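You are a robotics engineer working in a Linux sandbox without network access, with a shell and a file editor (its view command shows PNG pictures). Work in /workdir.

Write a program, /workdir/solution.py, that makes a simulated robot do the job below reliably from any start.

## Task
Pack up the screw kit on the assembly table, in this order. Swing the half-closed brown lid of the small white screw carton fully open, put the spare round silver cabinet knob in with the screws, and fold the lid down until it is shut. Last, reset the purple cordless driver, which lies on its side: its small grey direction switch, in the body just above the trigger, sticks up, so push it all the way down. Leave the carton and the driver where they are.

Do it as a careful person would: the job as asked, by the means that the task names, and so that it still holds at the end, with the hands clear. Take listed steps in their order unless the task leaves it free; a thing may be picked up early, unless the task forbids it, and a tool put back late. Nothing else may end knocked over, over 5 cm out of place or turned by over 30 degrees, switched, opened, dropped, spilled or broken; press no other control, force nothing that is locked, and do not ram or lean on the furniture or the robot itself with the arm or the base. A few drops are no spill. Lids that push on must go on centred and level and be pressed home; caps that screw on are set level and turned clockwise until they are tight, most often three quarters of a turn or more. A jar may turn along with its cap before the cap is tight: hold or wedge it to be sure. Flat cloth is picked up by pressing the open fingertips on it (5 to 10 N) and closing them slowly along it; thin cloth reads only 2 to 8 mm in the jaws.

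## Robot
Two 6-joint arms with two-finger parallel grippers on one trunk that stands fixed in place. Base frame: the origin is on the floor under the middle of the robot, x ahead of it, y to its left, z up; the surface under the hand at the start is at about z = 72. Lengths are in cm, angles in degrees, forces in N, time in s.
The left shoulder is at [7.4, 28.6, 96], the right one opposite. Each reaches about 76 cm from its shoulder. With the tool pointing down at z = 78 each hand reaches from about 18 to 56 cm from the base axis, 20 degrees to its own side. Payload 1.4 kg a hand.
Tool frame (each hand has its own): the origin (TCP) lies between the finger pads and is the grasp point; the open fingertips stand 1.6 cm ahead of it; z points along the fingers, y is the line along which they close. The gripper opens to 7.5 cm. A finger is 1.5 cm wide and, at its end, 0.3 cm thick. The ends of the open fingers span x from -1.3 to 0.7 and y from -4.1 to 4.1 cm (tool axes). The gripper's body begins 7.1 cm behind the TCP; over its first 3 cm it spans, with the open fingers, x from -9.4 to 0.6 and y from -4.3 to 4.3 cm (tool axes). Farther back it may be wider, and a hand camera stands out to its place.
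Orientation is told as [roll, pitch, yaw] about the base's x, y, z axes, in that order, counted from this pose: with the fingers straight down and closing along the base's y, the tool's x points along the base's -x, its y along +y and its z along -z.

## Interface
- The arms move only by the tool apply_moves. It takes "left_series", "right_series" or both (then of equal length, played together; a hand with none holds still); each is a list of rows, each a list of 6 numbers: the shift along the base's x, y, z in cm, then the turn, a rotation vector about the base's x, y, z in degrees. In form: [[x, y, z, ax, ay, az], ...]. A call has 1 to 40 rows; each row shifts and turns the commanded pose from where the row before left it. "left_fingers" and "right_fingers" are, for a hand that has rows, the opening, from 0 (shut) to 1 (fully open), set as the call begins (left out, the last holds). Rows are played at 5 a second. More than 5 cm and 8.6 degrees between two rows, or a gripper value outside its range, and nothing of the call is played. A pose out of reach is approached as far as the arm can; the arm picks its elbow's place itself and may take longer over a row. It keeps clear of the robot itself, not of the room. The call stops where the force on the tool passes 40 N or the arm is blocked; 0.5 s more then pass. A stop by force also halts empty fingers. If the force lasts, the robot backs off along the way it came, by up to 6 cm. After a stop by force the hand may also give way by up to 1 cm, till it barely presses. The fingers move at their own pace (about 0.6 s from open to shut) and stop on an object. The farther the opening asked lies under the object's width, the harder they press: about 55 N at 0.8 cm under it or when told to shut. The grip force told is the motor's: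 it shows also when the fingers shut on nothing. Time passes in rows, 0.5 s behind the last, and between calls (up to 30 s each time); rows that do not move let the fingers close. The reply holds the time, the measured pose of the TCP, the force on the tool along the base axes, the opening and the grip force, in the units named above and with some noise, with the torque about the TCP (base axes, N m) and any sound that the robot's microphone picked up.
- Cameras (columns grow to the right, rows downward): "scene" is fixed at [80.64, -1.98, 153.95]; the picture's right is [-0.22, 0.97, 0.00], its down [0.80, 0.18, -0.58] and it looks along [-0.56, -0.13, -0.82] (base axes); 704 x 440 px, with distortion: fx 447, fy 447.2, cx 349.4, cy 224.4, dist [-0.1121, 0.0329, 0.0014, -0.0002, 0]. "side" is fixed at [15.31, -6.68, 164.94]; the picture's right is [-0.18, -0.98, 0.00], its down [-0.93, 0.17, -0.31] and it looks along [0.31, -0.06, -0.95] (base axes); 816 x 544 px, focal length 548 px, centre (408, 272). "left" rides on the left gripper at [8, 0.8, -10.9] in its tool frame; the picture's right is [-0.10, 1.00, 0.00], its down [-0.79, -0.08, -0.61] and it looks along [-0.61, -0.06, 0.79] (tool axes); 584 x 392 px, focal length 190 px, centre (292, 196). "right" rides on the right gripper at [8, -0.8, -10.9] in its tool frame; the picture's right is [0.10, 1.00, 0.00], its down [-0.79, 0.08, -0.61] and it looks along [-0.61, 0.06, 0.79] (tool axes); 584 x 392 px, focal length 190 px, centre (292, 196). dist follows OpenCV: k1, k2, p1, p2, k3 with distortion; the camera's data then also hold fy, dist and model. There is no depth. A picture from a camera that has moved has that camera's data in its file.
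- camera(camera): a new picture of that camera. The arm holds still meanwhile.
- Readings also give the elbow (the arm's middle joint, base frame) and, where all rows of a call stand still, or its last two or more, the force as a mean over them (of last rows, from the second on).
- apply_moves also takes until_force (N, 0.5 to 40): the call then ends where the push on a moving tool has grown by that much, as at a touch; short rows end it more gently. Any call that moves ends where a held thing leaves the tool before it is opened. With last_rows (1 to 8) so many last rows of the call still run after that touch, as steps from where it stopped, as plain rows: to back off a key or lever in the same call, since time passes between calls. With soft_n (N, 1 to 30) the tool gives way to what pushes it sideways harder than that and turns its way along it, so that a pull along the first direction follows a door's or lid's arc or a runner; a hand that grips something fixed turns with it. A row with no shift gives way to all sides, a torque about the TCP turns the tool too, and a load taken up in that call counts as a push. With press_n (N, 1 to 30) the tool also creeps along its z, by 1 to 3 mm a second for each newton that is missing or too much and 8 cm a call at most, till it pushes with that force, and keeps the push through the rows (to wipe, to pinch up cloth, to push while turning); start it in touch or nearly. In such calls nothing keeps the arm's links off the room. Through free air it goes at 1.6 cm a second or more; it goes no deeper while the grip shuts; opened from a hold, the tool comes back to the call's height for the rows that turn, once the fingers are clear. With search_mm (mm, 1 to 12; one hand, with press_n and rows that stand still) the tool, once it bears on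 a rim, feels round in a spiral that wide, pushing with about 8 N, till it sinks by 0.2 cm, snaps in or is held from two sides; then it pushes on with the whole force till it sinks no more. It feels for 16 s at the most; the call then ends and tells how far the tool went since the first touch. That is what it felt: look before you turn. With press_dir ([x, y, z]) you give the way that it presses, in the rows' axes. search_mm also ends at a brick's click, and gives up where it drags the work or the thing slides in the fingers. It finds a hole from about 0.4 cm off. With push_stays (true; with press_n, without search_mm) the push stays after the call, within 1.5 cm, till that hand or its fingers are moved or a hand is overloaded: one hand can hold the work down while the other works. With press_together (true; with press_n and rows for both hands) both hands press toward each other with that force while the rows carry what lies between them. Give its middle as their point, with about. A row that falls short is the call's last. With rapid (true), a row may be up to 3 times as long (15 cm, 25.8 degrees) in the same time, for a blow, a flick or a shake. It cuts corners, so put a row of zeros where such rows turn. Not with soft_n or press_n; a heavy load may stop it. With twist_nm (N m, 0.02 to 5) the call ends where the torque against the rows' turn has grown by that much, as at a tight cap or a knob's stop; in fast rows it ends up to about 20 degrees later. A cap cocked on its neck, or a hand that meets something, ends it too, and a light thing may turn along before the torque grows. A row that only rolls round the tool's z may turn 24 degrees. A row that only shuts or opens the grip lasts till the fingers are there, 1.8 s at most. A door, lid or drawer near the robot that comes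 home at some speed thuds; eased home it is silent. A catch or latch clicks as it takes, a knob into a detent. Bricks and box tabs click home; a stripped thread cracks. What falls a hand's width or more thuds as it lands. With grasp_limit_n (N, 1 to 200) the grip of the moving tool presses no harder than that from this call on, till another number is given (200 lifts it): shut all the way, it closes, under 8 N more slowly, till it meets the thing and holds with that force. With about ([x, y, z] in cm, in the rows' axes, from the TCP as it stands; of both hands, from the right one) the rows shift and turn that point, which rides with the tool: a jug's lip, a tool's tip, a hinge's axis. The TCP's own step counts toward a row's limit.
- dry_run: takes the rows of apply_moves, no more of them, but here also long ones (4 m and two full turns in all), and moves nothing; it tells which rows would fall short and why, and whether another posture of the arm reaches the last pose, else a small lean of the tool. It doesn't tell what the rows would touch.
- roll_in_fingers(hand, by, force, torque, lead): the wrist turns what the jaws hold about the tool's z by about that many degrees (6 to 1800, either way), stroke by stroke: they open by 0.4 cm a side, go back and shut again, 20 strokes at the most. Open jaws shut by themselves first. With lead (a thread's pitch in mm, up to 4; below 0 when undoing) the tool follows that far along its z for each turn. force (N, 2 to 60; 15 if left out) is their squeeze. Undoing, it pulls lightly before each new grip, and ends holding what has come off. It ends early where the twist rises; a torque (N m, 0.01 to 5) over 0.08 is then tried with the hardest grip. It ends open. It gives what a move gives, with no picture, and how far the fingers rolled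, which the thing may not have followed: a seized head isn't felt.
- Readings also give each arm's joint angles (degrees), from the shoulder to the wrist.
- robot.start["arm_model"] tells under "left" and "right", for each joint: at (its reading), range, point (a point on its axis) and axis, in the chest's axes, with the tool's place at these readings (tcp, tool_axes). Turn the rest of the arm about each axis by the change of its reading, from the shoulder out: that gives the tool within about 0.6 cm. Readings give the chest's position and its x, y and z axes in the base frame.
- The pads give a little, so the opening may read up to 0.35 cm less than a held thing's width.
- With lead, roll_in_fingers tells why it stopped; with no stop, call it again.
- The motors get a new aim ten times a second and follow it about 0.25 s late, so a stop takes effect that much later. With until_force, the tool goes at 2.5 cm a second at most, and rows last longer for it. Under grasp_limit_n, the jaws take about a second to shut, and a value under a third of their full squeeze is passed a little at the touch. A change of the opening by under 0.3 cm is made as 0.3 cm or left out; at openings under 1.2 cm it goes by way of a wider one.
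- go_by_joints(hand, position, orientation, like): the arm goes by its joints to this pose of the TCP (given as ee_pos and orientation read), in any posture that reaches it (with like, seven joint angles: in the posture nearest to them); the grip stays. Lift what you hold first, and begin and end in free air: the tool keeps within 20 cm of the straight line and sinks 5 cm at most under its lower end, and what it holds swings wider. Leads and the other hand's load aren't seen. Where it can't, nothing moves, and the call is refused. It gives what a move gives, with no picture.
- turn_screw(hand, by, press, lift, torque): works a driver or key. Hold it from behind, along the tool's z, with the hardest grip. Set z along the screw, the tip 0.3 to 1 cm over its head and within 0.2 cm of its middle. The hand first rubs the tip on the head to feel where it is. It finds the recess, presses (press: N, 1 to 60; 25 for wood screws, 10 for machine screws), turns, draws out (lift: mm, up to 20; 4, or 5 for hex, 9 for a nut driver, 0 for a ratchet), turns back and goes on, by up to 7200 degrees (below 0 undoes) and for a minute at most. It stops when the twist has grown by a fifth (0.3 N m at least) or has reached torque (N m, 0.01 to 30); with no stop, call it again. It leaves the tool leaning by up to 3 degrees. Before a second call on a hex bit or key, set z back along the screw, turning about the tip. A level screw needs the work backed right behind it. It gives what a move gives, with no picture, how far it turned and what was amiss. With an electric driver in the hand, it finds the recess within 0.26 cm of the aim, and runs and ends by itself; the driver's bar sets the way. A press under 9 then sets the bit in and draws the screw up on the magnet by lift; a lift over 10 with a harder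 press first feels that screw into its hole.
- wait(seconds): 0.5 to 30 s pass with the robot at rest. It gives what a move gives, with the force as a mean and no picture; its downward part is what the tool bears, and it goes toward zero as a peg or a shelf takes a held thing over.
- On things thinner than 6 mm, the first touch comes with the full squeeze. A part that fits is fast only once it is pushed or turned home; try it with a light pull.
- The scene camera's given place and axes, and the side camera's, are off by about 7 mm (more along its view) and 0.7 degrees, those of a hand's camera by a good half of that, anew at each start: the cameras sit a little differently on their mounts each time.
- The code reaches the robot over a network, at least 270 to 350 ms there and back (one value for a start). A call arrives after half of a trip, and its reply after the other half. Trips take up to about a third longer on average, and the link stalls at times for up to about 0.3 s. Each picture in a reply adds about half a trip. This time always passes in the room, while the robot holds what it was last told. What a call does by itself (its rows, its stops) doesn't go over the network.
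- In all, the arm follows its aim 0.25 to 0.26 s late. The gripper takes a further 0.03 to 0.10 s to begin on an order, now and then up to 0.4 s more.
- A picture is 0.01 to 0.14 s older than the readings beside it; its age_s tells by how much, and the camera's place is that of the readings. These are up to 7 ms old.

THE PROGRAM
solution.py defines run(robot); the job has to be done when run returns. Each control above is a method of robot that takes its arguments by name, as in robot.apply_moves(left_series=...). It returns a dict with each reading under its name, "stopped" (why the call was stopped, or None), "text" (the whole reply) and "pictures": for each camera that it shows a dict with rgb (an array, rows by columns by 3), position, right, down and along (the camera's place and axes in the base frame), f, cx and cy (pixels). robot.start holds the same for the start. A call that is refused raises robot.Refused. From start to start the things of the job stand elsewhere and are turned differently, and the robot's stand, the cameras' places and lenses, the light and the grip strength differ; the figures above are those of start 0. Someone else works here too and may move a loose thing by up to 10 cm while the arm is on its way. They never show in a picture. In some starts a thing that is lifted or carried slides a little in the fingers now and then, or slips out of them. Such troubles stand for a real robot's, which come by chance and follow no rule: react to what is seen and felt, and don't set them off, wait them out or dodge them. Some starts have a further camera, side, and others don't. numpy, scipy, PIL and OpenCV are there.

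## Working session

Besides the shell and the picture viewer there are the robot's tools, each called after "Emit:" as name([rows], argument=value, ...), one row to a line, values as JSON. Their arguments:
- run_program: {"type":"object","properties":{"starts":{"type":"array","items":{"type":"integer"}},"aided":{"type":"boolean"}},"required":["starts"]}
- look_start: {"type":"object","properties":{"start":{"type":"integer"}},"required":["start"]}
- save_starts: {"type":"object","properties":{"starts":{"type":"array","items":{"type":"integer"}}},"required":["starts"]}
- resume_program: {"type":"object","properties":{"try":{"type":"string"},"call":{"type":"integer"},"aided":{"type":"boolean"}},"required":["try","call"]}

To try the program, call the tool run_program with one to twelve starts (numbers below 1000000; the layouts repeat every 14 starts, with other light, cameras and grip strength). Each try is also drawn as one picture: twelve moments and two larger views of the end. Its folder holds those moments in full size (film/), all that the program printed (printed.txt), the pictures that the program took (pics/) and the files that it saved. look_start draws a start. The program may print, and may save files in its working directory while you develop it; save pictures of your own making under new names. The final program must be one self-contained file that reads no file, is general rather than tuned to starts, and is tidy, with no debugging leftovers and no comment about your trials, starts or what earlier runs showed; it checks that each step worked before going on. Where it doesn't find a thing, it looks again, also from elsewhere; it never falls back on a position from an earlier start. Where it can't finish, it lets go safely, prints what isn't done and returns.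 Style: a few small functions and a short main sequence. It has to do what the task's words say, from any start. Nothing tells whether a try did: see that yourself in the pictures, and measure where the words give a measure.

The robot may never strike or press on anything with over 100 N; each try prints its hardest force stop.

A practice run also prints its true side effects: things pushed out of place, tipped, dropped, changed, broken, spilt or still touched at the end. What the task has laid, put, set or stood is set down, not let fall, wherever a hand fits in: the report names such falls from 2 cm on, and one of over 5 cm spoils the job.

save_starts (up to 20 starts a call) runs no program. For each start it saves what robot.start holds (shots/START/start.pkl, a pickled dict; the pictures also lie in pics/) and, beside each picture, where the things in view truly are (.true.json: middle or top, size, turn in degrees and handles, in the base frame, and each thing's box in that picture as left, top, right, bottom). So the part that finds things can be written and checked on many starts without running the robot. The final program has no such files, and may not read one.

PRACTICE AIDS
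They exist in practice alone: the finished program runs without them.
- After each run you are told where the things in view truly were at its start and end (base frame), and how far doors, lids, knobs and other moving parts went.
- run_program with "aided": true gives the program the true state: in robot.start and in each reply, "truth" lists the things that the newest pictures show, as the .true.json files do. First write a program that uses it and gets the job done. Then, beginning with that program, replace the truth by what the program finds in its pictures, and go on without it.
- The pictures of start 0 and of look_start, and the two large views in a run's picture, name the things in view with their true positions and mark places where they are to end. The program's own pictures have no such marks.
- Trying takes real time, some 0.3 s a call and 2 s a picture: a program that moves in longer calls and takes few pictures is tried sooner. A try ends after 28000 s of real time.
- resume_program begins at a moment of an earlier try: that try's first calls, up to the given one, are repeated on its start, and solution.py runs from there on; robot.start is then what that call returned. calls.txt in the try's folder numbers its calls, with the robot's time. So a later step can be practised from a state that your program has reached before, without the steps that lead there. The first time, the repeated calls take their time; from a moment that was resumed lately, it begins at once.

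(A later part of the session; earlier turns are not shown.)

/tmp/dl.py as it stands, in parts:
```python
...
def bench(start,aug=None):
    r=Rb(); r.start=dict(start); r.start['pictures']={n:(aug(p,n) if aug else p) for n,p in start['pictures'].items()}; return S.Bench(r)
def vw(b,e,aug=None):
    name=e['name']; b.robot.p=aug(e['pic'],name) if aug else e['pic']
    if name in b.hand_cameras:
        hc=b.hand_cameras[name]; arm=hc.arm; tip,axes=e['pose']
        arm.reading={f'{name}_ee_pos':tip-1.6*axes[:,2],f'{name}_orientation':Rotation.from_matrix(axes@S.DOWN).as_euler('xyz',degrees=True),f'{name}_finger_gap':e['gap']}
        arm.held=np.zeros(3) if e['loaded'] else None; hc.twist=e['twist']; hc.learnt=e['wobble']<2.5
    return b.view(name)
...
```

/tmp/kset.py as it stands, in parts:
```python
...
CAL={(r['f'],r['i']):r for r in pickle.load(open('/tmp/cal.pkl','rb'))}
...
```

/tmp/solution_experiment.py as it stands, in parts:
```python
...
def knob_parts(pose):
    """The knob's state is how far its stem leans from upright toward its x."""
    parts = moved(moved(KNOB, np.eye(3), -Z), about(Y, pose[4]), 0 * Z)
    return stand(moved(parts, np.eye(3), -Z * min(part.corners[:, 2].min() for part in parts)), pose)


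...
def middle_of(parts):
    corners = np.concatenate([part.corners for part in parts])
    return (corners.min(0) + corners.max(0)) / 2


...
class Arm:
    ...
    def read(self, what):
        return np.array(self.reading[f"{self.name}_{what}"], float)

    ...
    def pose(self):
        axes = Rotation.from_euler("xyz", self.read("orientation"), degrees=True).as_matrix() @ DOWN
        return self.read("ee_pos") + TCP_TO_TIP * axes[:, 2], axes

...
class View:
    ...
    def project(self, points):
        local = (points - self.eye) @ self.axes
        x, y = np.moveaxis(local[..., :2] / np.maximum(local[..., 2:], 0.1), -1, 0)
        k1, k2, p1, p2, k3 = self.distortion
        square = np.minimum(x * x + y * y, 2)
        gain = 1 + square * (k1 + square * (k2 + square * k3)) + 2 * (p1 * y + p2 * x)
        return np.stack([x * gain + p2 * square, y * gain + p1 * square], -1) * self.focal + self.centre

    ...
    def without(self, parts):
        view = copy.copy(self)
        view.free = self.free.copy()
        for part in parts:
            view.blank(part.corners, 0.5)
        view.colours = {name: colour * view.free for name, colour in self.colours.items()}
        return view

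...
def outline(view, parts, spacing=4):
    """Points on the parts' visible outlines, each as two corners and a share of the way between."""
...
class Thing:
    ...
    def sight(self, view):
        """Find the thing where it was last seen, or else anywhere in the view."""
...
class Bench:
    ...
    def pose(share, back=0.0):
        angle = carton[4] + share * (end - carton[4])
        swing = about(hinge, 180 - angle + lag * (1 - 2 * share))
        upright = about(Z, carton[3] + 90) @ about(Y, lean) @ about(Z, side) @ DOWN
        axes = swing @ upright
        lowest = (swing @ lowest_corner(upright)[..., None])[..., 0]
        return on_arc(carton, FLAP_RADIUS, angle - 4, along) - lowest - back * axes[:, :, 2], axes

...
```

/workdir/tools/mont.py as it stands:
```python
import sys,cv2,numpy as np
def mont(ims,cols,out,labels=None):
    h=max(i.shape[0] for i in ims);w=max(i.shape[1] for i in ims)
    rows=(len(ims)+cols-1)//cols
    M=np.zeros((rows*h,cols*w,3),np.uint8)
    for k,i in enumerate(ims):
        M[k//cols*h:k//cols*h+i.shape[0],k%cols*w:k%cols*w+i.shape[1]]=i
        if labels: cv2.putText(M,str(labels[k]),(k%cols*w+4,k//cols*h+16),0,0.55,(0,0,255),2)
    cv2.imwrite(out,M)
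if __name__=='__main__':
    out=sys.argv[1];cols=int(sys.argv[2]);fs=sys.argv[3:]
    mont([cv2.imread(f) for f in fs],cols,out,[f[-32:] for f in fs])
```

```bash
cd /workdir && cat src/t_dbg.py; cat /tmp/kset.py; cat /tmp/kb2.py; cat /tmp/dl.py
```

```text
import pickle, time, traceback
np.set_printoptions(precision=2, suppress=True, linewidth=160)
LOG, MOVES = [], []
TRUTH = {}
_print, _LINES = print, []


def print(*a):
    line = ' '.join(map(str, a))
    _LINES.append(line)
    if any(k in line for k in ('rouble', 'TROUBLE', 'STOP', 'done', 'aside', 'pressed', 'contents', 'grasp', 'slide')):
        _print(line)


def _truth(reply):
    T = {t['name']: t for t in reply.get('truth', [])}
    TRUTH.clear()
    if 'open screw carton' in T:
        c = T['open screw carton']
        TRUTH['carton'] = np.array([*c['centre'][:2], 72, c['yaw'] + 180, T.get('carton lid', {}).get('now', np.nan)])
    if 'cabinet knob' in T:
        c = T['cabinet knob']
        TRUTH['knob'] = np.array([*c['centre'][:2], c['foot_top_z'][0], 0, c['tilt']])
    if 'cordless driver direction switch' in T:
        c = T['cordless driver direction switch']
        TRUTH['driver'] = np.array([*c['centre'][:2], 72, -18, c['now']])


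class _Robot:
    def __init__(self, robot):
        self._r = robot

    def __getattr__(self, name):
        return getattr(self._r, name)

    def camera(self, camera):
        r = self._r.camera(camera=camera)
        e = dict(r)
        e['tag'] = _STEP[-1]
        b = _BENCH[0]
        for arm in b.arms:
            if arm.name == camera:
                e['pose'], e['gap'], e['loaded'] = arm.pose, arm.gap, arm.loaded
                e['twist'], e['wobble'] = b.hand_cameras[camera].twist, 2. if b.hand_cameras[camera].learnt else 3.
        e['known'] = {t.name: None if t.pose is None else t.pose.copy() for t in b.things}
        e['lid_known'] = b.carton.lid_known
        LOG.append(e)
        _truth(r)
        return r


_STEP, _BENCH = ['find'], []
_init, _look, _play, _route = Bench.__init__, Bench.look, Arm.play, Arm.route


def _new_init(self, robot):
    _BENCH.append(self)
    if _OLD:
        now, robot.start = robot.start, _OLD
        _init(self, robot)
        for arm in self.arms:
            arm.reading = now
    else:
        _init(self, robot)
    print('cameras', list(self.table_colours))
    if _NO_SIDE:
        self.table_colours.pop('side', None)


def _new_look(self, name, thing, view=None):
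    s = _look(self, name, thing, view)
    txt = f"  #{len(LOG)} {name[:5]} {thing.name} "
    if s:
        d = s.pose - TRUTH.get(thing.name, np.full(5, np.nan))
        d[3] = (d[3] + 180) % 360 - 180
        txt += f"{s.pose.round(1)} c{s.colour:.2f} e{s.edges:.2f}" + (f" err {d.round(1)}" if thing.name in TRUTH else "")
    else:
        txt += f"NOT SEEN {np.array(getattr(thing, 'last', []))}"
    print(txt)
    return s


def _new_play(self, poses, gap=None, rest=0, **options):
    global _DROP
    if _DROP and self.loaded and _STEP[-1] == 'pack_knob' and len(poses) > 6:
        _play(self, poses[:max(1, int(len(poses) * _DROP))])
        _DROP = 0
        _play(self, [], 5, 4)
        _play(self, [], 0, 4)
        return False
    if False and _STEP[-1] in _TRACE and len(poses) > 12 and gap is None and self.gap < 1:
        return all(_new_play(self, poses[i:i + 2]) for i in range(0, len(poses), 2))
    ok = _play(self, poses, gap, rest, **options)
    r = self.reading
    if not ok or 'short' in r['text']:
        print('  STOP', self.name, r['stopped'], '|', [l for l in r['text'].split('\n') if 'short' in l][:1])
    MOVES.append(dict(step=_STEP[-1], arm=self.name, n=len(poses), goal=poses[-1] if poses else None, pose=self.pose, gap=self.gap, F=self.read('ft_force'), t=r['t'], stopped=r['stopped'], joints=self.read('joint angles'), options=options, grip=float(self.read('grasp_force')), text=r['text']))
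    if _TRACE and _STEP[-1] in _TRACE and self.pose[0][2] < 92:
        q = self.robot._r.camera(camera=_TRACE_CAM if _TRACE_CAM in self.robot.start['pictures'] else 'scene')
        T = {t['name']: t for t in q.get('truth', [])}
        c = T.get('open screw carton')
        MOVES[-1]['truth'] = c and (c['centre'], c['yaw'], c['tilt'], T.get('carton lid', {}).get('now'))
    return ok


def _new_route(self, *a):
    return _route(self, *a)


_contents, _bear = Carton.contents, Arm.bear_down


def _new_contents(self, view):
    r = _contents(self, view)
    print(f'   contents {r:.2f}')
    return r


def _new_bear(self, goal, force):
    _bear(self, goal, force)
    print('   pressed', (self.pose[0] - goal[0]) @ about(Z, -18), self.read('ft_force').round(0))


Carton.contents, Arm.bear_down = _new_contents, _new_bear


def _wrap(f):
    def g(*a, **k):
        _STEP.append(f.__name__)
        print(f.__name__, max(a.reading['t'] for a in _BENCH[0].arms))
        try:
            r = f(*a, **k)
            if f.__name__ == 'switch_height':
                print('   height', r, 'true', TRUTH.get('driver', [None] * 5)[4])
            return r
        finally:
            _STEP.pop()
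    return g


_ONLY_OPEN, _NO_SIDE, _DROP, _COLLECT = False, False, 0, False
_OLD, _RESUME = None, '/workdir/runs/024_start4'
_TRACE, _TRACE_CAM = (), 'scene'
Bench.__init__, Bench.look, Arm.play, Arm.route = _new_init, _new_look, _new_play, _new_route
for _n in ('sweep_lid', 'raise_lid', 'pick_knob', 'pack_knob', 'reset_switch', 'move_knob_aside', 'knob_packed', 'set_down', 'let_go', 'switch_height', 'slide_knob'):
    if _n in globals():
        globals()[_n] = _wrap(globals()[_n])
_run = run
if _COLLECT:
    def _run(robot):
        b = Bench(robot)
        if _OLD:
            b.carton.pose = np.array([40.3, 0.8, 72, 242, 170.])
        survey(b)
        out = []
        for k in range(8):
            try:
                if b.knob.pose is None:
                    b.find(b.knob)
                keep = Arm.attitudes
                if k == 0:
                    A = b.plan(grasping(np.array([64.2, 16.6, 72, 0, 0]), FURNITURE), '')[1][0][1]
                    Arm.attitudes = lambda self, p: A[None] if p[2] < 74 else keep(self, p)
                arm = pick_knob(b)
                Arm.attitudes = keep
                g = arm.gap
                tip, axes = arm.pose
                arm.move([(tip + 3 * Z + 3 * Y, axes), (tip + 3 * Z - 1 * Y, axes), (tip, axes)], 0.5)
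                check_hold(arm)
                out.append(f"{b.knob.pose[4]:.0f}:{g:.2f}>{arm.gap:.2f}/{arm.read('grasp_force'):.0f}")
                r = robot._r.camera(camera=arm.name)
                t = [t for t in r['truth'] if t['name'] == 'cabinet knob']
                if t:
                    print('pressed', b.knob.pose[:3], (t[0]['centre'] - arm.pose[0]) @ arm.pose[1], t[0]['tilt'], arm.read('joint angles'))
                tip, axes = arm.taken_at
                tip = tip + (np.array([64.2, 16.6, 0]) - b.knob.pose[:3]) * [1, 1, 0]
                set_down(b, arm, [(tip - back * axes[:, 2] + 0.1 * Z, axes) for back in (5, 1.5, 0)])
            except Trouble as e:
                out.append(str(e))
                let_go(b)
        print('done', out)
_PUSH = None
if _PUSH:
    _open, _best = open_lid, best_slide

    def open_lid(b):
        global _PUSH, best_slide
        _open(b)
        for k in range(8 if _PUSH else 0):
            to = np.r_[_PUSH - b.knob.pose[:2], 0]
            if norm(to) < 1.8:
                break
            for ang in (0, 20, -20, 40, -40):
                ahead = about(Z, ang) @ to / norm(to)
                if plan(b.arms, sliding(ahead, b.knob.pose, b.parts(b.knob))):
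                    before = b.knob.pose.copy()
                    best_slide = lambda *a: ahead
                    try:
                        slide_knob(b)
                    except Trouble as e:
                        print('slide test', e)
                    best_slide = _best
                    print('slide test', ahead, before[:2], b.knob.pose[:2])
                    break
            else:
                break
        _PUSH = None
if _ONLY_OPEN:
    def _run(robot):
        b = Bench(robot)
        survey(b)
        push_lid_home(b, LID_OPEN)


def run(robot):
    wrapped = _Robot(robot)
    if len(robot.start['pictures']) < 2:
        old = pickle.load(open(_RESUME + '/log.pkl', 'rb'))[0]
        now = robot.wait(seconds=0.5)
        wrapped.start = {**old, **{k: v for k, v in now.items() if k != 'pictures'}}
        for name in ('left', 'right'):
            wrapped.start['pictures'][name] = robot.camera(camera=name)['pictures'][name] if 0 else old['pictures'][name]
        global _OLD
        _OLD = old
    try:
        _run(wrapped)
    except Trouble as e:
        print('TROUBLE', e)
    finally:
        pickle.dump([dict(robot.start)] + LOG, open('log.pkl', 'wb'))
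        open('debug.txt', 'w').write('\n'.join(_LINES))
        pickle.dump(MOVES, open('moves.pkl', 'wb'))


_hover, _hold = hover_over_knob, check_hold


def hover_over_knob(bench, *a):
    arm, poses = _hover(bench, *a)
    a = poses[0][1]
    print('   grasp', arm.name, f'gap {arm.gap:.1f} bank {a[2, 1]:.2f} slant {slant(a[:, 2]):.0f}', arm.joints(*poses[2]).round(0))
    return arm, poses


def check_hold(arm):
    print(f'   hold {arm.gap:.2f}')
    _hold(arm)
"""Collect close hand pictures of the knob with its truth."""
from dl import *
from multiprocessing import Pool
CAL={(r['f'],r['i']):r for r in pickle.load(open('/tmp/cal.pkl','rb'))}
def job(f):
    try: L=pickle.load(open(f,'rb'))
    except Exception: return []
    st=L[0]
    if 'arm_model' not in st or len(st['pictures'])<3: return []
    out=[]
    for i,e in enumerate(L[1:],1):
        if not isinstance(e,dict) or 'pose' not in e or 'twist' not in e or not e.get('truth') or e.get('loaded',True): continue
        name=list(e['pictures'])[0]; T={t['name']:t for t in e['truth']}
        k=T.get('cabinet knob')
        if not k or k['foot_top_z'][0]>72.15 or e['tag'] not in ('pick_knob','slide_knob','move_knob_aside'): continue
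        p=e['pictures'][name]
        if S.norm(np.array(p['position'])-k['centre'])>32: continue
        out.append(dict(f=f,i=i,name=name,pic=p,pose=e['pose'],gap=e['gap'],loaded=False,twist=e['twist'],wobble=e['wobble'],known=e['known'],knob=k,cal=CAL.get((f,i))))
    return [(dict(st),out)] if out else []
if __name__=='__main__':
    F=[f for f in sorted(glob.glob('/workdir/runs/0*/log.pkl')) if int(f.split('/')[-2][:3])>=16]
    with Pool(2) as p: R=sum(p.map(job,F,1),[])
    pickle.dump(R,open('/tmp/kset.pkl','wb')); E=[e for _,o in R for e in o]; print(len(R),len(E),sum(e['cal'] is not None for e in E))
from dl import *
from multiprocessing import Pool
R=pickle.load(open('/tmp/kset.pkl','rb'))
def job(k):
    st,o=R[k]; b=bench(st); rows=[]
    for j,e in enumerate(o):
        if e['knob']['tilt']>5: continue
        v=vw(b,e)
        others=[p for t in (b.carton,b.driver) for p in (t.shape(e['known'][t.name]) if e['known'][t.name] is not None else [])]
        v=v.without(others); true=np.r_[e['knob']['centre'][:2],72,0,0]
        if S.norm(true[:3]-v.eye)>23 or v.shows(v.project(S.patches(v,S.knob_parts(true))[0])).mean()<0.7: continue
        sh=S.grid(np.linspace(-2.4,2.4,17),np.linspace(-2.4,2.4,17),np.arange(-2,2.1,.4))
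        sc=S.colour_scores(v,S.knob_parts(true),sh); p0=true+np.r_[sh[sc.argmax()],0,0]
        p=p0
        for _ in range(2): p,v2,ed=S.fit_edges(v,S.knob_parts,p,[4,4,4,5,.001],(3,2,2))
        ray=true[:3]+S.Z-v.eye
        s=int(e['f'].split('start')[1].split('/')[0])
        rows.append([s%14,s,e['name']=='left',S.norm(ray),S.slant(ray),p0[2]-72,p[2]-72,*(p[:2]-true[:2]),ed,sc.max(),k,j])
    return rows
if __name__=='__main__':
    with Pool(2) as p: A=np.array(sum(p.map(job,range(len(R)),1),[]),float)
    np.save('/tmp/kb2.npy',A); print(len(A))
    print('colour z',np.percentile(A[:,5],[5,25,50,75,95]),'edge z',np.percentile(A[:,6],[5,25,50,75,95]))
    for l in range(14):
        m=(A[:,0]==l)&(A[:,4]<45)
        if m.any(): print(l,m.sum(),'colour %.2f +- %.2f  edge %.2f +- %.2f'%(A[m,5].mean(),A[m,5].std(),A[m,6].mean(),A[m,6].std()))
    print(A[A[:,4]>=45])
from rp import *
class Rb:
    def camera(s,camera): return {'pictures':{camera:s.p}}
def bench(start,aug=None):
    r=Rb(); r.start=dict(start); r.start['pictures']={n:(aug(p,n) if aug else p) for n,p in start['pictures'].items()}; return S.Bench(r)
def vw(b,e,aug=None):
    name=e['name']; b.robot.p=aug(e['pic'],name) if aug else e['pic']
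    if name in b.hand_cameras:
        hc=b.hand_cameras[name]; arm=hc.arm; tip,axes=e['pose']
        arm.reading={f'{name}_ee_pos':tip-1.6*axes[:,2],f'{name}_orientation':Rotation.from_matrix(axes@S.DOWN).as_euler('xyz',degrees=True),f'{name}_finger_gap':e['gap']}
        arm.held=np.zeros(3) if e['loaded'] else None; hc.twist=e['twist']; hc.learnt=e['wobble']<2.5
    return b.view(name)
def runs(pat='*'):
    for f in sorted(glob.glob(f'/tmp/ds/{pat}.pkl')): yield (os.path.basename(f)[:-4],*pickle.load(open(f,'rb')))
```

```bash
cd /workdir && tail -45 /tmp/solution_experiment.py; for d in runs/067_*; do echo == $d; cat $d/debug.txt | cut -c1-170; echo; done
```

```text
        wrapped.start = {**old, **{k: v for k, v in now.items() if k != 'pictures'}}
        for name in ('left', 'right'):
            wrapped.start['pictures'][name] = robot.camera(camera=name)['pictures'][name] if 0 else old['pictures'][name]
        global _OLD
        _OLD = old
    try:
        _run(wrapped)
    except Trouble as e:
        print('TROUBLE', e)
    finally:
        pickle.dump([dict(robot.start)] + LOG, open('log.pkl', 'wb'))
        open('debug.txt', 'w').write('\n'.join(_LINES))
        pickle.dump(MOVES, open('moves.pkl', 'wb'))


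_hover, _hold = hover_over_knob, check_hold


def hover_over_knob(bench, *a):
    arm, poses = _hover(bench, *a)
    a = poses[0][1]
    print('   grasp', arm.name, f'gap {arm.gap:.1f} bank {a[2, 1]:.2f} slant {slant(a[:, 2]):.0f}', arm.joints(*poses[2]).round(0))
    return arm, poses


def check_hold(arm):
    print(f'   hold {arm.gap:.2f}')
    _hold(arm)


def _run(robot):
    b = Bench(robot)
    survey(b)
    _STEP.append('pick_knob')
    arm, poses = hover_over_knob(b, grasping, "take the knob", GRASP_GAP)
    tip, axes = poses[2]
    known = b.knob.pose.copy()
    for back in (8, 5, 2.5, 0, 2.5, 5):
        try:
            arm.settle((tip - back * axes[:, 2], axes), 0.3, 3)
        except Trouble as e:
            print('Trouble', e)
        _STEP[-1] = f'stage {back}'
        b.look(arm.name, b.knob)
        b.knob.pose = known.copy()
== runs/067_start309
cameras ['scene', 'right', 'left', 'side']
  #1 scene carton [ 50.7   4.   72.4 260.1  39.5] c0.87 e0.92 err [-1.1  0.3  0.4  0.1 -0.3]
  #1 scene driver [ 66.2 -15.8  72.  342.5   0.8] c0.86 e0.85 err [-1.   0.2  0.   0.5 -0. ]
  #1 scene knob [67.8 -0.3 72.  -2.   0. ] c0.76 e0.87 err [-1.4  0.6 -0.  -2.   0. ]
  #2 right carton [ 51.9   4.   72.1 258.6  39.5] c0.72 e0.90 err [ 0.1  0.3  0.1 -1.4 -0.3]
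  #2 right knob [69.8 -0.9 72.  -2.   0. ] c0.66 e0.87 err [ 0.6 -0.  -0.  -2.   0. ]
  #3 right knob [67.  -3.9 71.6  0.6  0. ] c0.68 e0.65 err [ 1.7  1.2 -0.4  0.6  0. ]
  #4 right driver [ 67.2 -16.5  72.3 340.6   0.8] c0.78 e0.82 err [ 0.1 -0.4  0.3 -1.4 -0. ]
  #4 right knob NOT SEEN []
  #5 right knob [65.7 -4.1 71.8 -2.   0. ] c0.73 e0.70 err [ 0.4  1.  -0.2 -2.   0. ]
  #6 right knob [65.7 -4.3 71.8 -2.1  0. ] c0.71 e0.81 err [ 0.4  0.8 -0.2 -2.1  0. ]
   grasp right gap 5.2 bank -0.09 slant 41 [22. 77. 27. 36. 11. 21.]
  #7 right knob [66.1 -4.6 71.8 -2.3  0. ] c0.69 e0.82 err [ 0.8  0.5 -0.2 -2.3  0. ]
  #8 right knob [65.7 -4.3 71.8 -1.9  0. ] c0.70 e0.85 err [ 0.4  0.8 -0.2 -1.9  0. ]
  #9 right knob [65.5 -4.7 71.9 -2.2  0. ] c0.59 e0.76 err [ 0.2  0.4 -0.1 -2.2  0. ]
  #10 right knob [65.9 -4.4 71.8 -2.3  0. ] c0.46 e0.85 err [ 0.6  0.7 -0.2 -2.3  0. ]
  #11 right knob [66.5 -4.3 71.7 -2.2  0. ] c0.67 e0.77 err [ 1.2  0.8 -0.3 -2.2  0. ]
  #12 right knob [65.8 -4.6 71.9 -2.4  0. ] c0.67 e0.82 err [ 0.5  0.5 -0.1 -2.4  0. ]

== runs/067_start314
cameras ['scene', 'right', 'left', 'side']
  #1 scene carton [ 42.9  12.4  71.6 115.5  39.6] c0.85 e0.88 err [ 1.3 -0.1 -0.4  0.5 -0.2]
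  #1 scene driver [ 63.6 -16.6  71.7 341.9   0.8] c0.84 e0.87 err [ 1.4 -0.6 -0.3 -0.1 -0. ]
  #1 scene knob [65.3 -2.8 72.  -4.2 -0. ] c0.71 e0.80 err [ 1.6 -0.3 -0.  -4.2 -0. ]
  #2 right carton [ 41.2  13.4  72.3 115.8  39.6] c0.90 e0.90 err [-0.4  0.9  0.3  0.8 -0.2]
  #2 right knob [63.6 -1.3 72.1 -4.   0. ] c0.69 e0.88 err [-0.1  1.2  0.1 -4.   0. ]
  #3 right knob [65.9 -1.1 71.5 -4.5 -0. ] c0.69 e0.53 err [ 2.2  1.4 -0.5 -4.5 -0. ]
  #4 right knob [65.  -1.5 72.2 -4.6 -0. ] c0.70 e0.67 err [ 1.3  1.   0.2 -4.6 -0. ]
   grasp right gap 5.2 bank 0.00 slant 42 [26. 76. 29. 32. -0. -0.]
  #5 right knob [64.4 -1.8 72.5 -4.6 -0. ] c0.71 e0.82 err [ 0.7  0.7  0.5 -4.6 -0. ]
  #6 right knob [64.  -1.9 72.5  3.6  0. ] c0.74 e0.78 err [0.3 0.6 0.5 3.6 0. ]
  #7 right knob [64.7 -1.4 72.2 -5.1 -0. ] c0.72 e0.65 err [ 1.   1.1  0.2 -5.1 -0. ]
  #8 right knob [64.4 -1.8 72.4 -4.7 -0. ] c0.63 e0.84 err [ 0.7  0.7  0.4 -4.7 -0. ]
  #9 right knob [64.7 -1.4 72.4 -4.3 -0. ] c0.71 e0.70 err [ 1.   1.1  0.4 -4.3 -0. ]
  #10 right knob [64.  -1.9 72.6 -4.2 -0. ] c0.68 e0.81 err [ 0.3  0.6  0.6 -4.2 -0. ]

== runs/067_start316
cameras ['scene', 'right', 'left', 'side']
  #1 scene carton [ 36.9  -3.3  71.8 293.6  40.2] c0.68 e0.91 err [-0.8  0.8 -0.2 -0.4  0.4]
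  #1 scene driver [ 61.4 -15.6  71.9 341.7   0.8] c0.88 e0.92 err [-0.8  0.4 -0.1 -0.3  0. ]
  #1 scene knob [60.1 -2.6 72.  -0.   0. ] c0.79 e0.91 err [-0.6  0.1 -0.  -0.   0. ]
  #2 right carton [ 37.6  -4.3  71.7 293.1  40.2] c0.73 e0.88 err [-0.1 -0.2 -0.3 -0.9  0.4]
  #2 right knob NOT SEEN []
  #3 right driver [ 62.3 -16.6  71.9 341.1   0.8] c0.89 e0.93 err [ 0.1 -0.6 -0.1 -0.9  0. ]
  #3 right knob [60.9 -3.1 72.   0.  -0. ] c0.70 e0.74 err [ 0.2 -0.4 -0.   0.  -0. ]
  #4 right knob [ 65.2  -0.5  71.9  -4.1 180. ] c0.71 e0.64 err [ -0.4  -0.7  -0.1  -4.1 180. ]
  #5 right knob [65.4 -0.3 72.1  3.5  0. ] c0.77 e0.84 err [-0.2 -0.5  0.1  3.5  0. ]
   grasp right gap 5.2 bank -0.06 slant 45 [27. 76. 30. 29. -0.  5.]
  #6 right knob [65.3 -0.2 72.1  3.4  0. ] c0.75 e0.87 err [-0.3 -0.4  0.1  3.4  0. ]
  #7 right knob [66.1  0.1 71.7  3.5  0. ] c0.78 e0.80 err [ 0.5 -0.1 -0.3  3.5  0. ]
  #8 right knob [66.1  0.1 71.7  3.7  0. ] c0.76 e0.76 err [ 0.5 -0.1 -0.3  3.7  0. ]
  #9 right knob [65.3 -0.5 71.9  3.7  0. ] c0.72 e0.92 err [-0.3 -0.7 -0.1  3.7  0. ]
  #10 right knob [65.3 -0.3 72.   3.1  0. ] c0.72 e0.79 err [-0.3 -0.5  0.   3.1  0. ]
  #11 right knob [65.3 -0.2 72.1  3.3  0. ] c0.73 e0.87 err [-0.3 -0.4  0.1  3.3  0. ]

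== runs/067_start319
cameras ['scene', 'right', 'left', 'side']
  #1 scene carton [ 45.1 -11.1  71.9 191.5  40.3] c0.79 e0.90 err [ 1.   1.  -0.1  0.5  0.5]
  #1 scene driver [ 62.6 -15.6  72.6 342.2   0.8] c0.89 e0.91 err [ 0.4  0.4  0.6  0.2 -0. ]
  #1 scene knob NOT SEEN []
  #2 side carton [ 44.9 -11.7  72.1 191.3  39.8] c0.91 e0.91 err [ 0.8  0.4  0.1  0.3 -0. ]
  #2 side driver [ 62.5 -15.9  72.5 342.    0.8] c0.84 e0.96 err [ 0.3  0.1  0.5  0.  -0. ]
  #2 side knob [47.   8.6 72.   4.  -0. ] c0.79 e0.87 err [ 0.5  0.3 -0.   4.  -0. ]
  #3 left carton [ 44.2 -13.1  72.6 193.   39.8] c0.79 e0.84 err [ 0.1 -1.   0.6  2.  -0. ]
  #3 left knob [46.6  8.  71.8  3.8 -0. ] c0.84 e0.62 err [ 0.1 -0.3 -0.2  3.8 -0. ]
  #4 left knob [46.5  7.8 71.7  3.7 -0. ] c0.84 e0.73 err [-0.  -0.5 -0.3  3.7 -0. ]
   grasp left gap 5.2 bank 0.00 slant 0 [-28.  66.  41.  72.  -0.   5.]
  #5 left knob [46.5  7.9 71.8  4.  -0. ] c0.85 e0.70 err [ 0.  -0.4 -0.2  4.  -0. ]
  #6 left knob [46.5  7.7 71.7  3.6 -0. ] c0.85 e0.70 err [-0.  -0.6 -0.3  3.6 -0. ]
  #7 left knob [46.4  7.6 71.5  3.5 -0. ] c0.87 e0.71 err [-0.1 -0.7 -0.5  3.5 -0. ]
  #8 left knob [46.9  7.3 70.9  3.1 -0. ] c0.84 e0.59 err [ 0.4 -1.  -1.1  3.1 -0. ]
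  #9 left knob [46.5  7.5 71.6  3.6 -0. ] c0.86 e0.74 err [-0.  -0.8 -0.4  3.6 -0. ]
  #10 left knob [46.4  7.7 71.7  3.6 -0. ] c0.86 e0.68 err [-0.1 -0.6 -0.3  3.6 -0. ]

== runs/067_start345
cameras ['scene', 'right', 'left', 'side']
  #1 scene carton [ 55.8   1.9  72.  275.   40. ] c0.73 e0.87 err [-0.1 -0.2 -0.  -0.   0.2]
  #1 scene driver [ 62.6 -17.2  72.  342.3   0.8] c0.85 e0.84 err [ 0.4 -1.2 -0.   0.3  0. ]
  #1 scene knob [66.7  8.8 72.  -2.1 -0. ] c0.65 e0.90 err [ 0.2 -0.8 -0.  -2.1 -0. ]
  #2 left carton [ 56.    1.   73.6 275.   40. ] c0.88 e0.96 err [ 0.1 -1.1  1.6 -0.   0.2]
  #2 left knob [ 68.6   9.6  71.9 177.3 107. ] c0.65 e0.53 err [  2.1   0.   -0.1 177.3 107. ]
  #3 left knob [ 67.9   8.1  71.9 179.  107. ] c0.51 e0.51 err [  1.4  -1.5  -0.1 179.  107. ]
  #4 left knob [ 68.1   7.8  71.9 179.2 107. ] c0.54 e0.53 err [  1.6  -1.8  -0.1 179.2 107. ]
   grasp left gap 5.2 bank -0.05 slant 48 [-15.  81.  23.  32. -23. -19.]
  #5 left knob [ 68.2   7.7  71.9 179.6 107. ] c0.51 e0.60 err [  1.7  -1.9  -0.1 179.6 107. ]
  #6 left knob [ 68.    7.3  71.8 180.9 107. ] c0.52 e0.50 err [   1.5   -2.3   -0.2 -179.1  107. ]
  #7 left knob [ 68.    7.2  72.3 180.4 107. ] c0.56 e0.61 err [   1.5   -2.4    0.3 -179.6  107. ]
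Trouble the left hand does not get to its place
  #8 left knob [ 68.5   6.9  71.7 179.1 107. ] c0.56 e0.47 err [  2.   -2.7  -0.3 179.1 107. ]
  #9 left knob [ 67.8   7.8  72.1 178.7 107. ] c0.56 e0.59 err [  1.3  -1.8   0.1 178.7 107. ]
Trouble the left hand does not get to its place
  #10 left knob [ 69.2   6.5  71.8  -3.9 107. ] c0.64 e0.51 err [  2.7  -3.1  -0.2  -3.9 107. ]
```

```bash
cd /workdir && cat /tmp/mont.py; cat /tmp/rp.py; ls runs/067_start345 runs/067_start345/pics; cd /tmp && python3 mont.py /workdir/runs/067_start345 /tmp/m1.png 2 3 4 6 7 8
```

```text
import sys,cv2,numpy as np,glob
d=sys.argv[1]; ims=[]
for n in sys.argv[3:]:
    f=glob.glob(f'{d}/pics/{int(n):03d}_*.png')[0]; im=cv2.imread(f)
    if 'scene' in f: im=im[150:420,200:602]
    im=cv2.resize(im,(500,336)); cv2.putText(im,f.split('/')[-1],(5,20),0,0.6,(0,255,0),2); ims.append(im)
while len(ims)%3: ims.append(ims[0]*0)
cv2.imwrite(sys.argv[2],np.vstack([np.hstack(ims[i:i+3]) for i in range(0,len(ims),3)]))
"""Offline access to the pictures of any run (no log needed)."""
import sys,glob,json,os,pickle,numpy as np,cv2
sys.path.insert(0,'/workdir'); import solution as S
from scipy.spatial.transform import Rotation
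np.set_printoptions(precision=2,suppress=True,linewidth=200)
MOUNT={'left':([8,0.8,-10.9],[[-0.10,1,0],[-0.79,-0.08,-0.61],[-0.61,-0.06,0.79]]),'right':([8,-0.8,-10.9],[[0.10,1,0],[-0.79,0.08,-0.61],[-0.61,0.06,0.79]])}
START=pickle.load(open(sorted(glob.glob('/workdir/shots/*/start.pkl'))[0],'rb'))
for n in MOUNT:
    p=START['pictures'][n]; ax=Rotation.from_euler('xyz',START[n+'_orientation'],degrees=True).as_matrix()@S.DOWN
    MOUNT[n]=((np.array(p['position'])-START[n+'_ee_pos'])@ax,np.array([p['right'],p['down'],p['along']])@ax)
def pic(path):
    p=json.load(open(path[:-4]+'.json')); p['rgb']=cv2.imread(path)[...,::-1].copy(); return p
def reading(name,p,gap=7.5):
    at,loc=MOUNT[name]; ax=Rotation.from_matrix(np.array([p['right'],p['down'],p['along']]).T@loc).as_matrix()
    return {f'{name}_ee_pos':np.array(p['position'])-ax@at,f'{name}_orientation':Rotation.from_matrix(ax@S.DOWN).as_euler('xyz',degrees=True),f'{name}_finger_gap':gap}
class Fake:
    def __init__(s,d):
        s.d=d; s.start=dict(START); s.start['pictures']={}
        for n in ('scene','side','left','right'):
            if os.path.exists(f'{d}/pics/000_{n}.png'):
                s.start['pictures'][n]=pic(f'{d}/pics/000_{n}.png')
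                if n in MOUNT: s.start.update(reading(n,s.start['pictures'][n]))
    def camera(s,camera): return {'pictures':{camera:s.p}}
def view(b,tag,gap=7.5):
    name=tag.split('_')[1]; p=b.robot.p=pic(f'{b.robot.d}/pics/{tag}.png')
    if name in MOUNT: b.hand_cameras[name].arm.reading=reading(name,p,gap)
    return name,b.view(name)
def draw(v,parts):
    im=v.rgb[...,::-1].copy()
    for p in parts: cv2.polylines(im,[cv2.convexHull(v.project(p.corners).astype(np.int32))],True,(0,0,255),1)
    return im
def cmap(v):
    return (np.dstack([v.colours['white'],v.colours['table'],v.colours['brown']])*127+128).astype(np.uint8)
runs/067_start345:
calls.txt
debug.txt
film
film.png
log.pkl
moves.pkl
pics
printed.txt
solution.py

runs/067_start345/pics:
000_left.json
000_left.png
000_right.json
000_right.png
000_scene.json
000_scene.png
000_side.json
000_side.png
005_scene.json
005_scene.png
008_left.json
008_left.png
012_left.json
012_left.png
014_left.json
014_left.png
019_left.json
019_left.png
023_left.json
023_left.png
025_left.json
025_left.png
030_left.json
030_left.png
035_left.json
035_left.png
040_left.json
040_left.pngTraceback (most recent call last):
  File "/tmp/mont.py", line 4, in <module>
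    f=glob.glob(f'{d}/pics/{int(n):03d}_*.png')[0]; im=cv2.imread(f)
      ~~~~~~~~~~~~~~~~~~~~~~~~~~~~~~~~~~~~~~~~~^^^
IndexError: list index out of range
```

```bash
cd /tmp && python3 mont.py /workdir/runs/067_start345 /tmp/m1.png 5 8 12 19 25 30
```

```text
(no output)
```

View /tmp/m1.png

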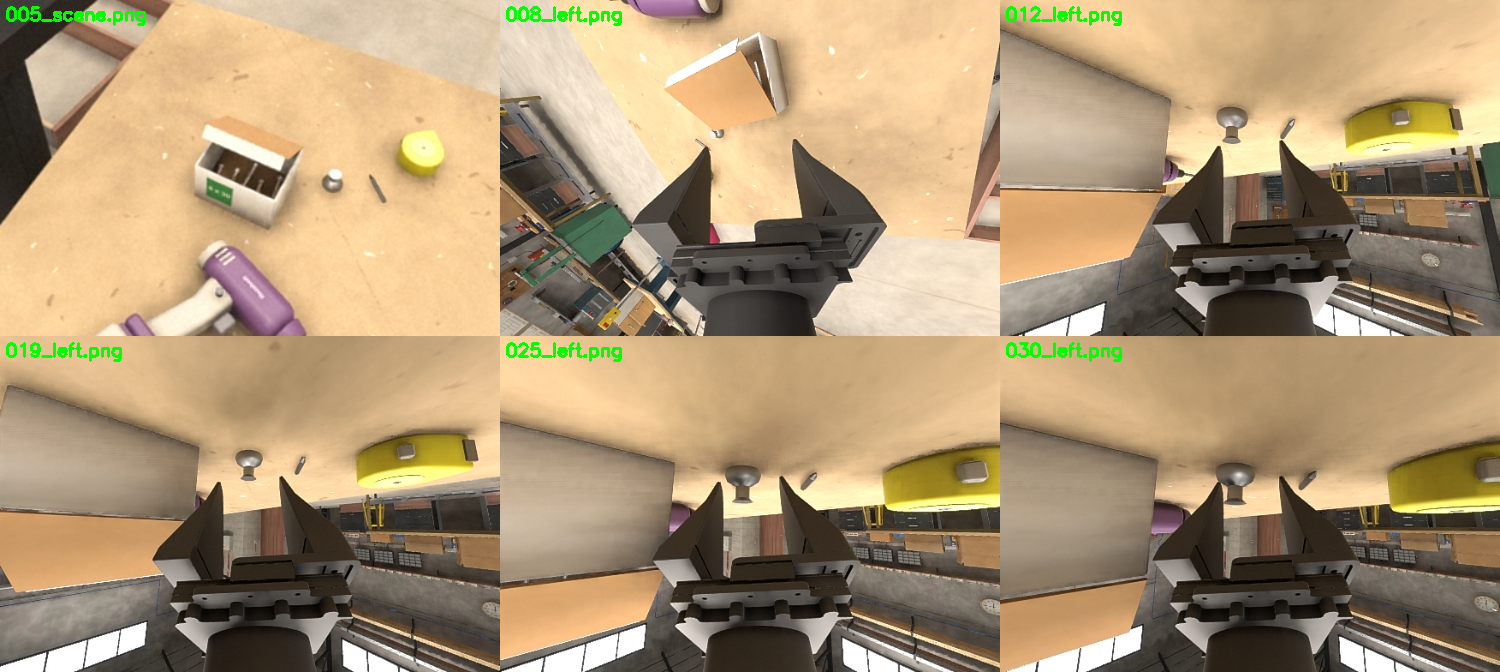

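```bash
cd /tmp && python3 - <<'E'
import re
s=open('/tmp/kset.py').read()
s=s.replace("    out=[]\n","""    out=[]; level={'left':72.,'right':72.}; LV={}
    for i,e in enumerate(L[1:],1):
        if not isinstance(e,dict) or 'known' not in e: continue
        name=list(e['pictures'])[0]; LV[i]=dict(level)
        if i+1<len(L) and name in level and 'known' in L[i+1]:
            for t in ('carton','driver'):
                a,b=e['known'][t],L[i+1]['known'][t]
                if b is not None and (a is None or np.abs(a[:3]-b[:3]).max()>1e-6): level[name]=b[2]
""")
s=s.replace("e['tag'] not in ('pick_knob','slide_knob','move_knob_aside')","(e['tag'] not in ('pick_knob','slide_knob','move_knob_aside') and not e['tag'].startswith('stage'))")
s=s.replace("cal=CAL.get((f,i))","cal=CAL.get((f,i)),level=LV.get(i,level)[name],tag=e['tag']")
open('/tmp/kset.py','w').write(s)
E
python3 kset.py
cat > /tmp/kv.py <<'E'
from dl import *
R=pickle.load(open('/tmp/kset.pkl','rb'))
def setup(b,e):
    v=vw(b,e)
    others=[p for t in (b.carton,b.driver) for p in (t.shape(e['known'][t.name]) if e['known'][t.name] is not None else [])]
    b.knob.pose=None if e['known']['knob'] is None else e['known']['knob'].copy()
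    v.level=e['level']
    return v.without(others)
def tile(v,pose,txt,k=4,h=40,at=None):
    c=v.project(S.middle_of(S.knob_parts(pose)) if at is None else at).astype(int)
    im=np.pad(v.rgb[...,::-1],((100,100),(100,100),(0,0)))[c[1]+100-h:c[1]+100+h,c[0]+100-h:c[0]+100+h]
    if im.shape[:2]!=(2*h,2*h): im=np.zeros((2*h,2*h,3),np.uint8)
    im=cv2.resize(im,None,fx=k,fy=k,interpolation=cv2.INTER_CUBIC)
    parts=S.knob_parts(pose); corners=np.concatenate([p.corners for p in parts])
    f,s,sh=S.outline(v,parts,2)
    if len(f):
      for q in v.project(corners[f]+sh*(corners[s]-corners[f])): cv2.circle(im,tuple(((q-c+h+0.5)*k).astype(int)),1,(0,0,255),-1)
    for n,t in enumerate(txt.split('\n')): cv2.putText(im,t,(3,13+14*n),0,0.42,(0,90,0),1)
    return im
def sheet(T,f,n=5):
    T=list(T)
    while len(T)%n: T.append(T[0]*0)
    cv2.imwrite(f,np.vstack([np.hstack(T[i:i+n]) for i in range(0,len(T),n)]))
if __name__=='__main__':
    T=[]
    for st,o in R:
        if any(x in o[0]['f'] for x in sys.argv[1:]):
            b=bench(st)
            for e in o:
                if not e['tag'].startswith('stage'): continue
                v=setup(b,e); s=b.knob.sight(v)
                if s: T.append(tile(s.view,s.pose,f"{e['f'][-11:-8]} {e['tag']} lv {e['level']:.1f}\n{s.pose.round(1)} e{s.edges:.2f}"))
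    sheet(T,'/tmp/m1.png',6)
E
python3 kv.py 067_start314 067_start316 067_start309
```

```text
84 352 11
```

View /tmp/m1.png

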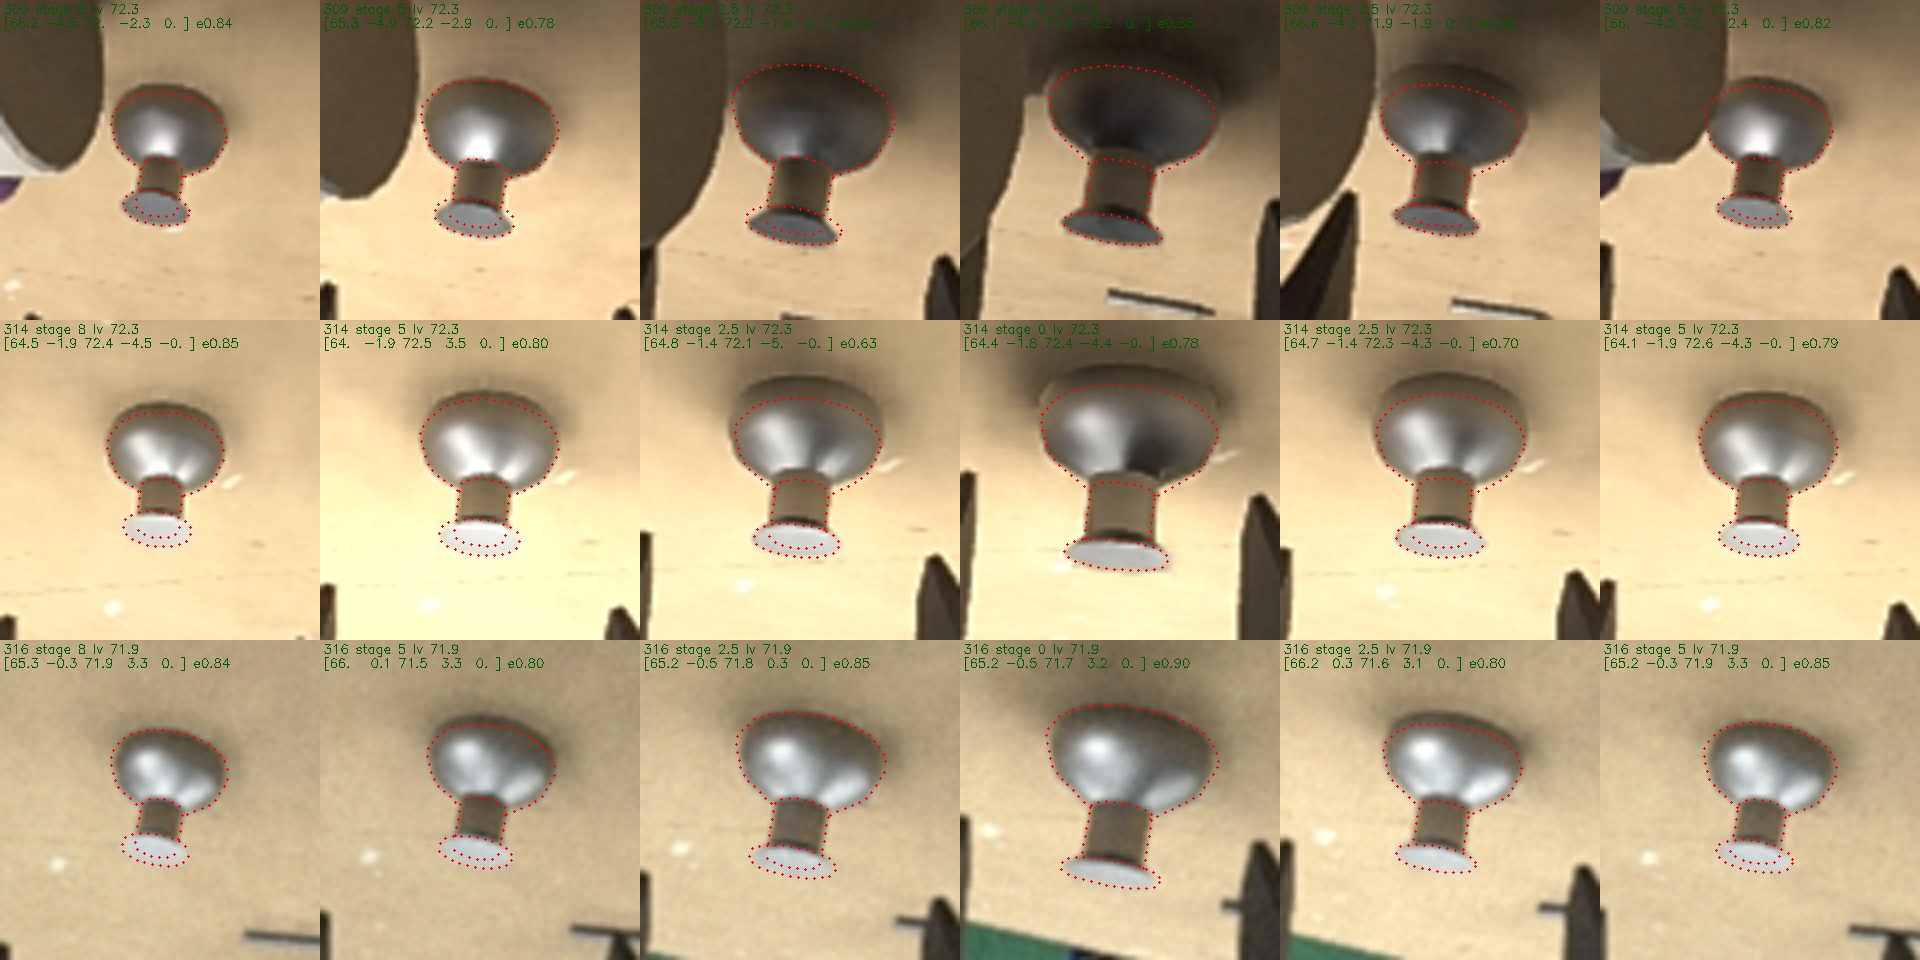

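```bash
cd /tmp && python3 - <<'E'
from kv import *
T=[]
for st,o in R:
    if any(x in o[0]['f'] for x in ('067_start314','067_start316','067_start345')):
        b=bench(st)
        for e in o:
            if e['tag']!='stage 0': continue
            v=setup(b,e); c=v.project(np.array(e['pose'][0])+e['pose'][1]@[-0.3,0,-1.0]).astype(int)
            s=b.knob.sight(v); c=v.project(S.middle_of(S.knob_parts(s.pose))).astype(int)
            if '345' in e['f']: c=np.array([272,168])
            im=v.rgb[c[1]-36:c[1]+36,c[0]-36:c[0]+36,::-1]
            im=(255*(im/255.)**0.7).astype(np.uint8)
            T.append(cv2.resize(im,None,fx=8,fy=8,interpolation=cv2.INTER_CUBIC)[::-1,::-1])
sheet(T,'/tmp/m1.png',3)
E
```

```text
(no output)
```

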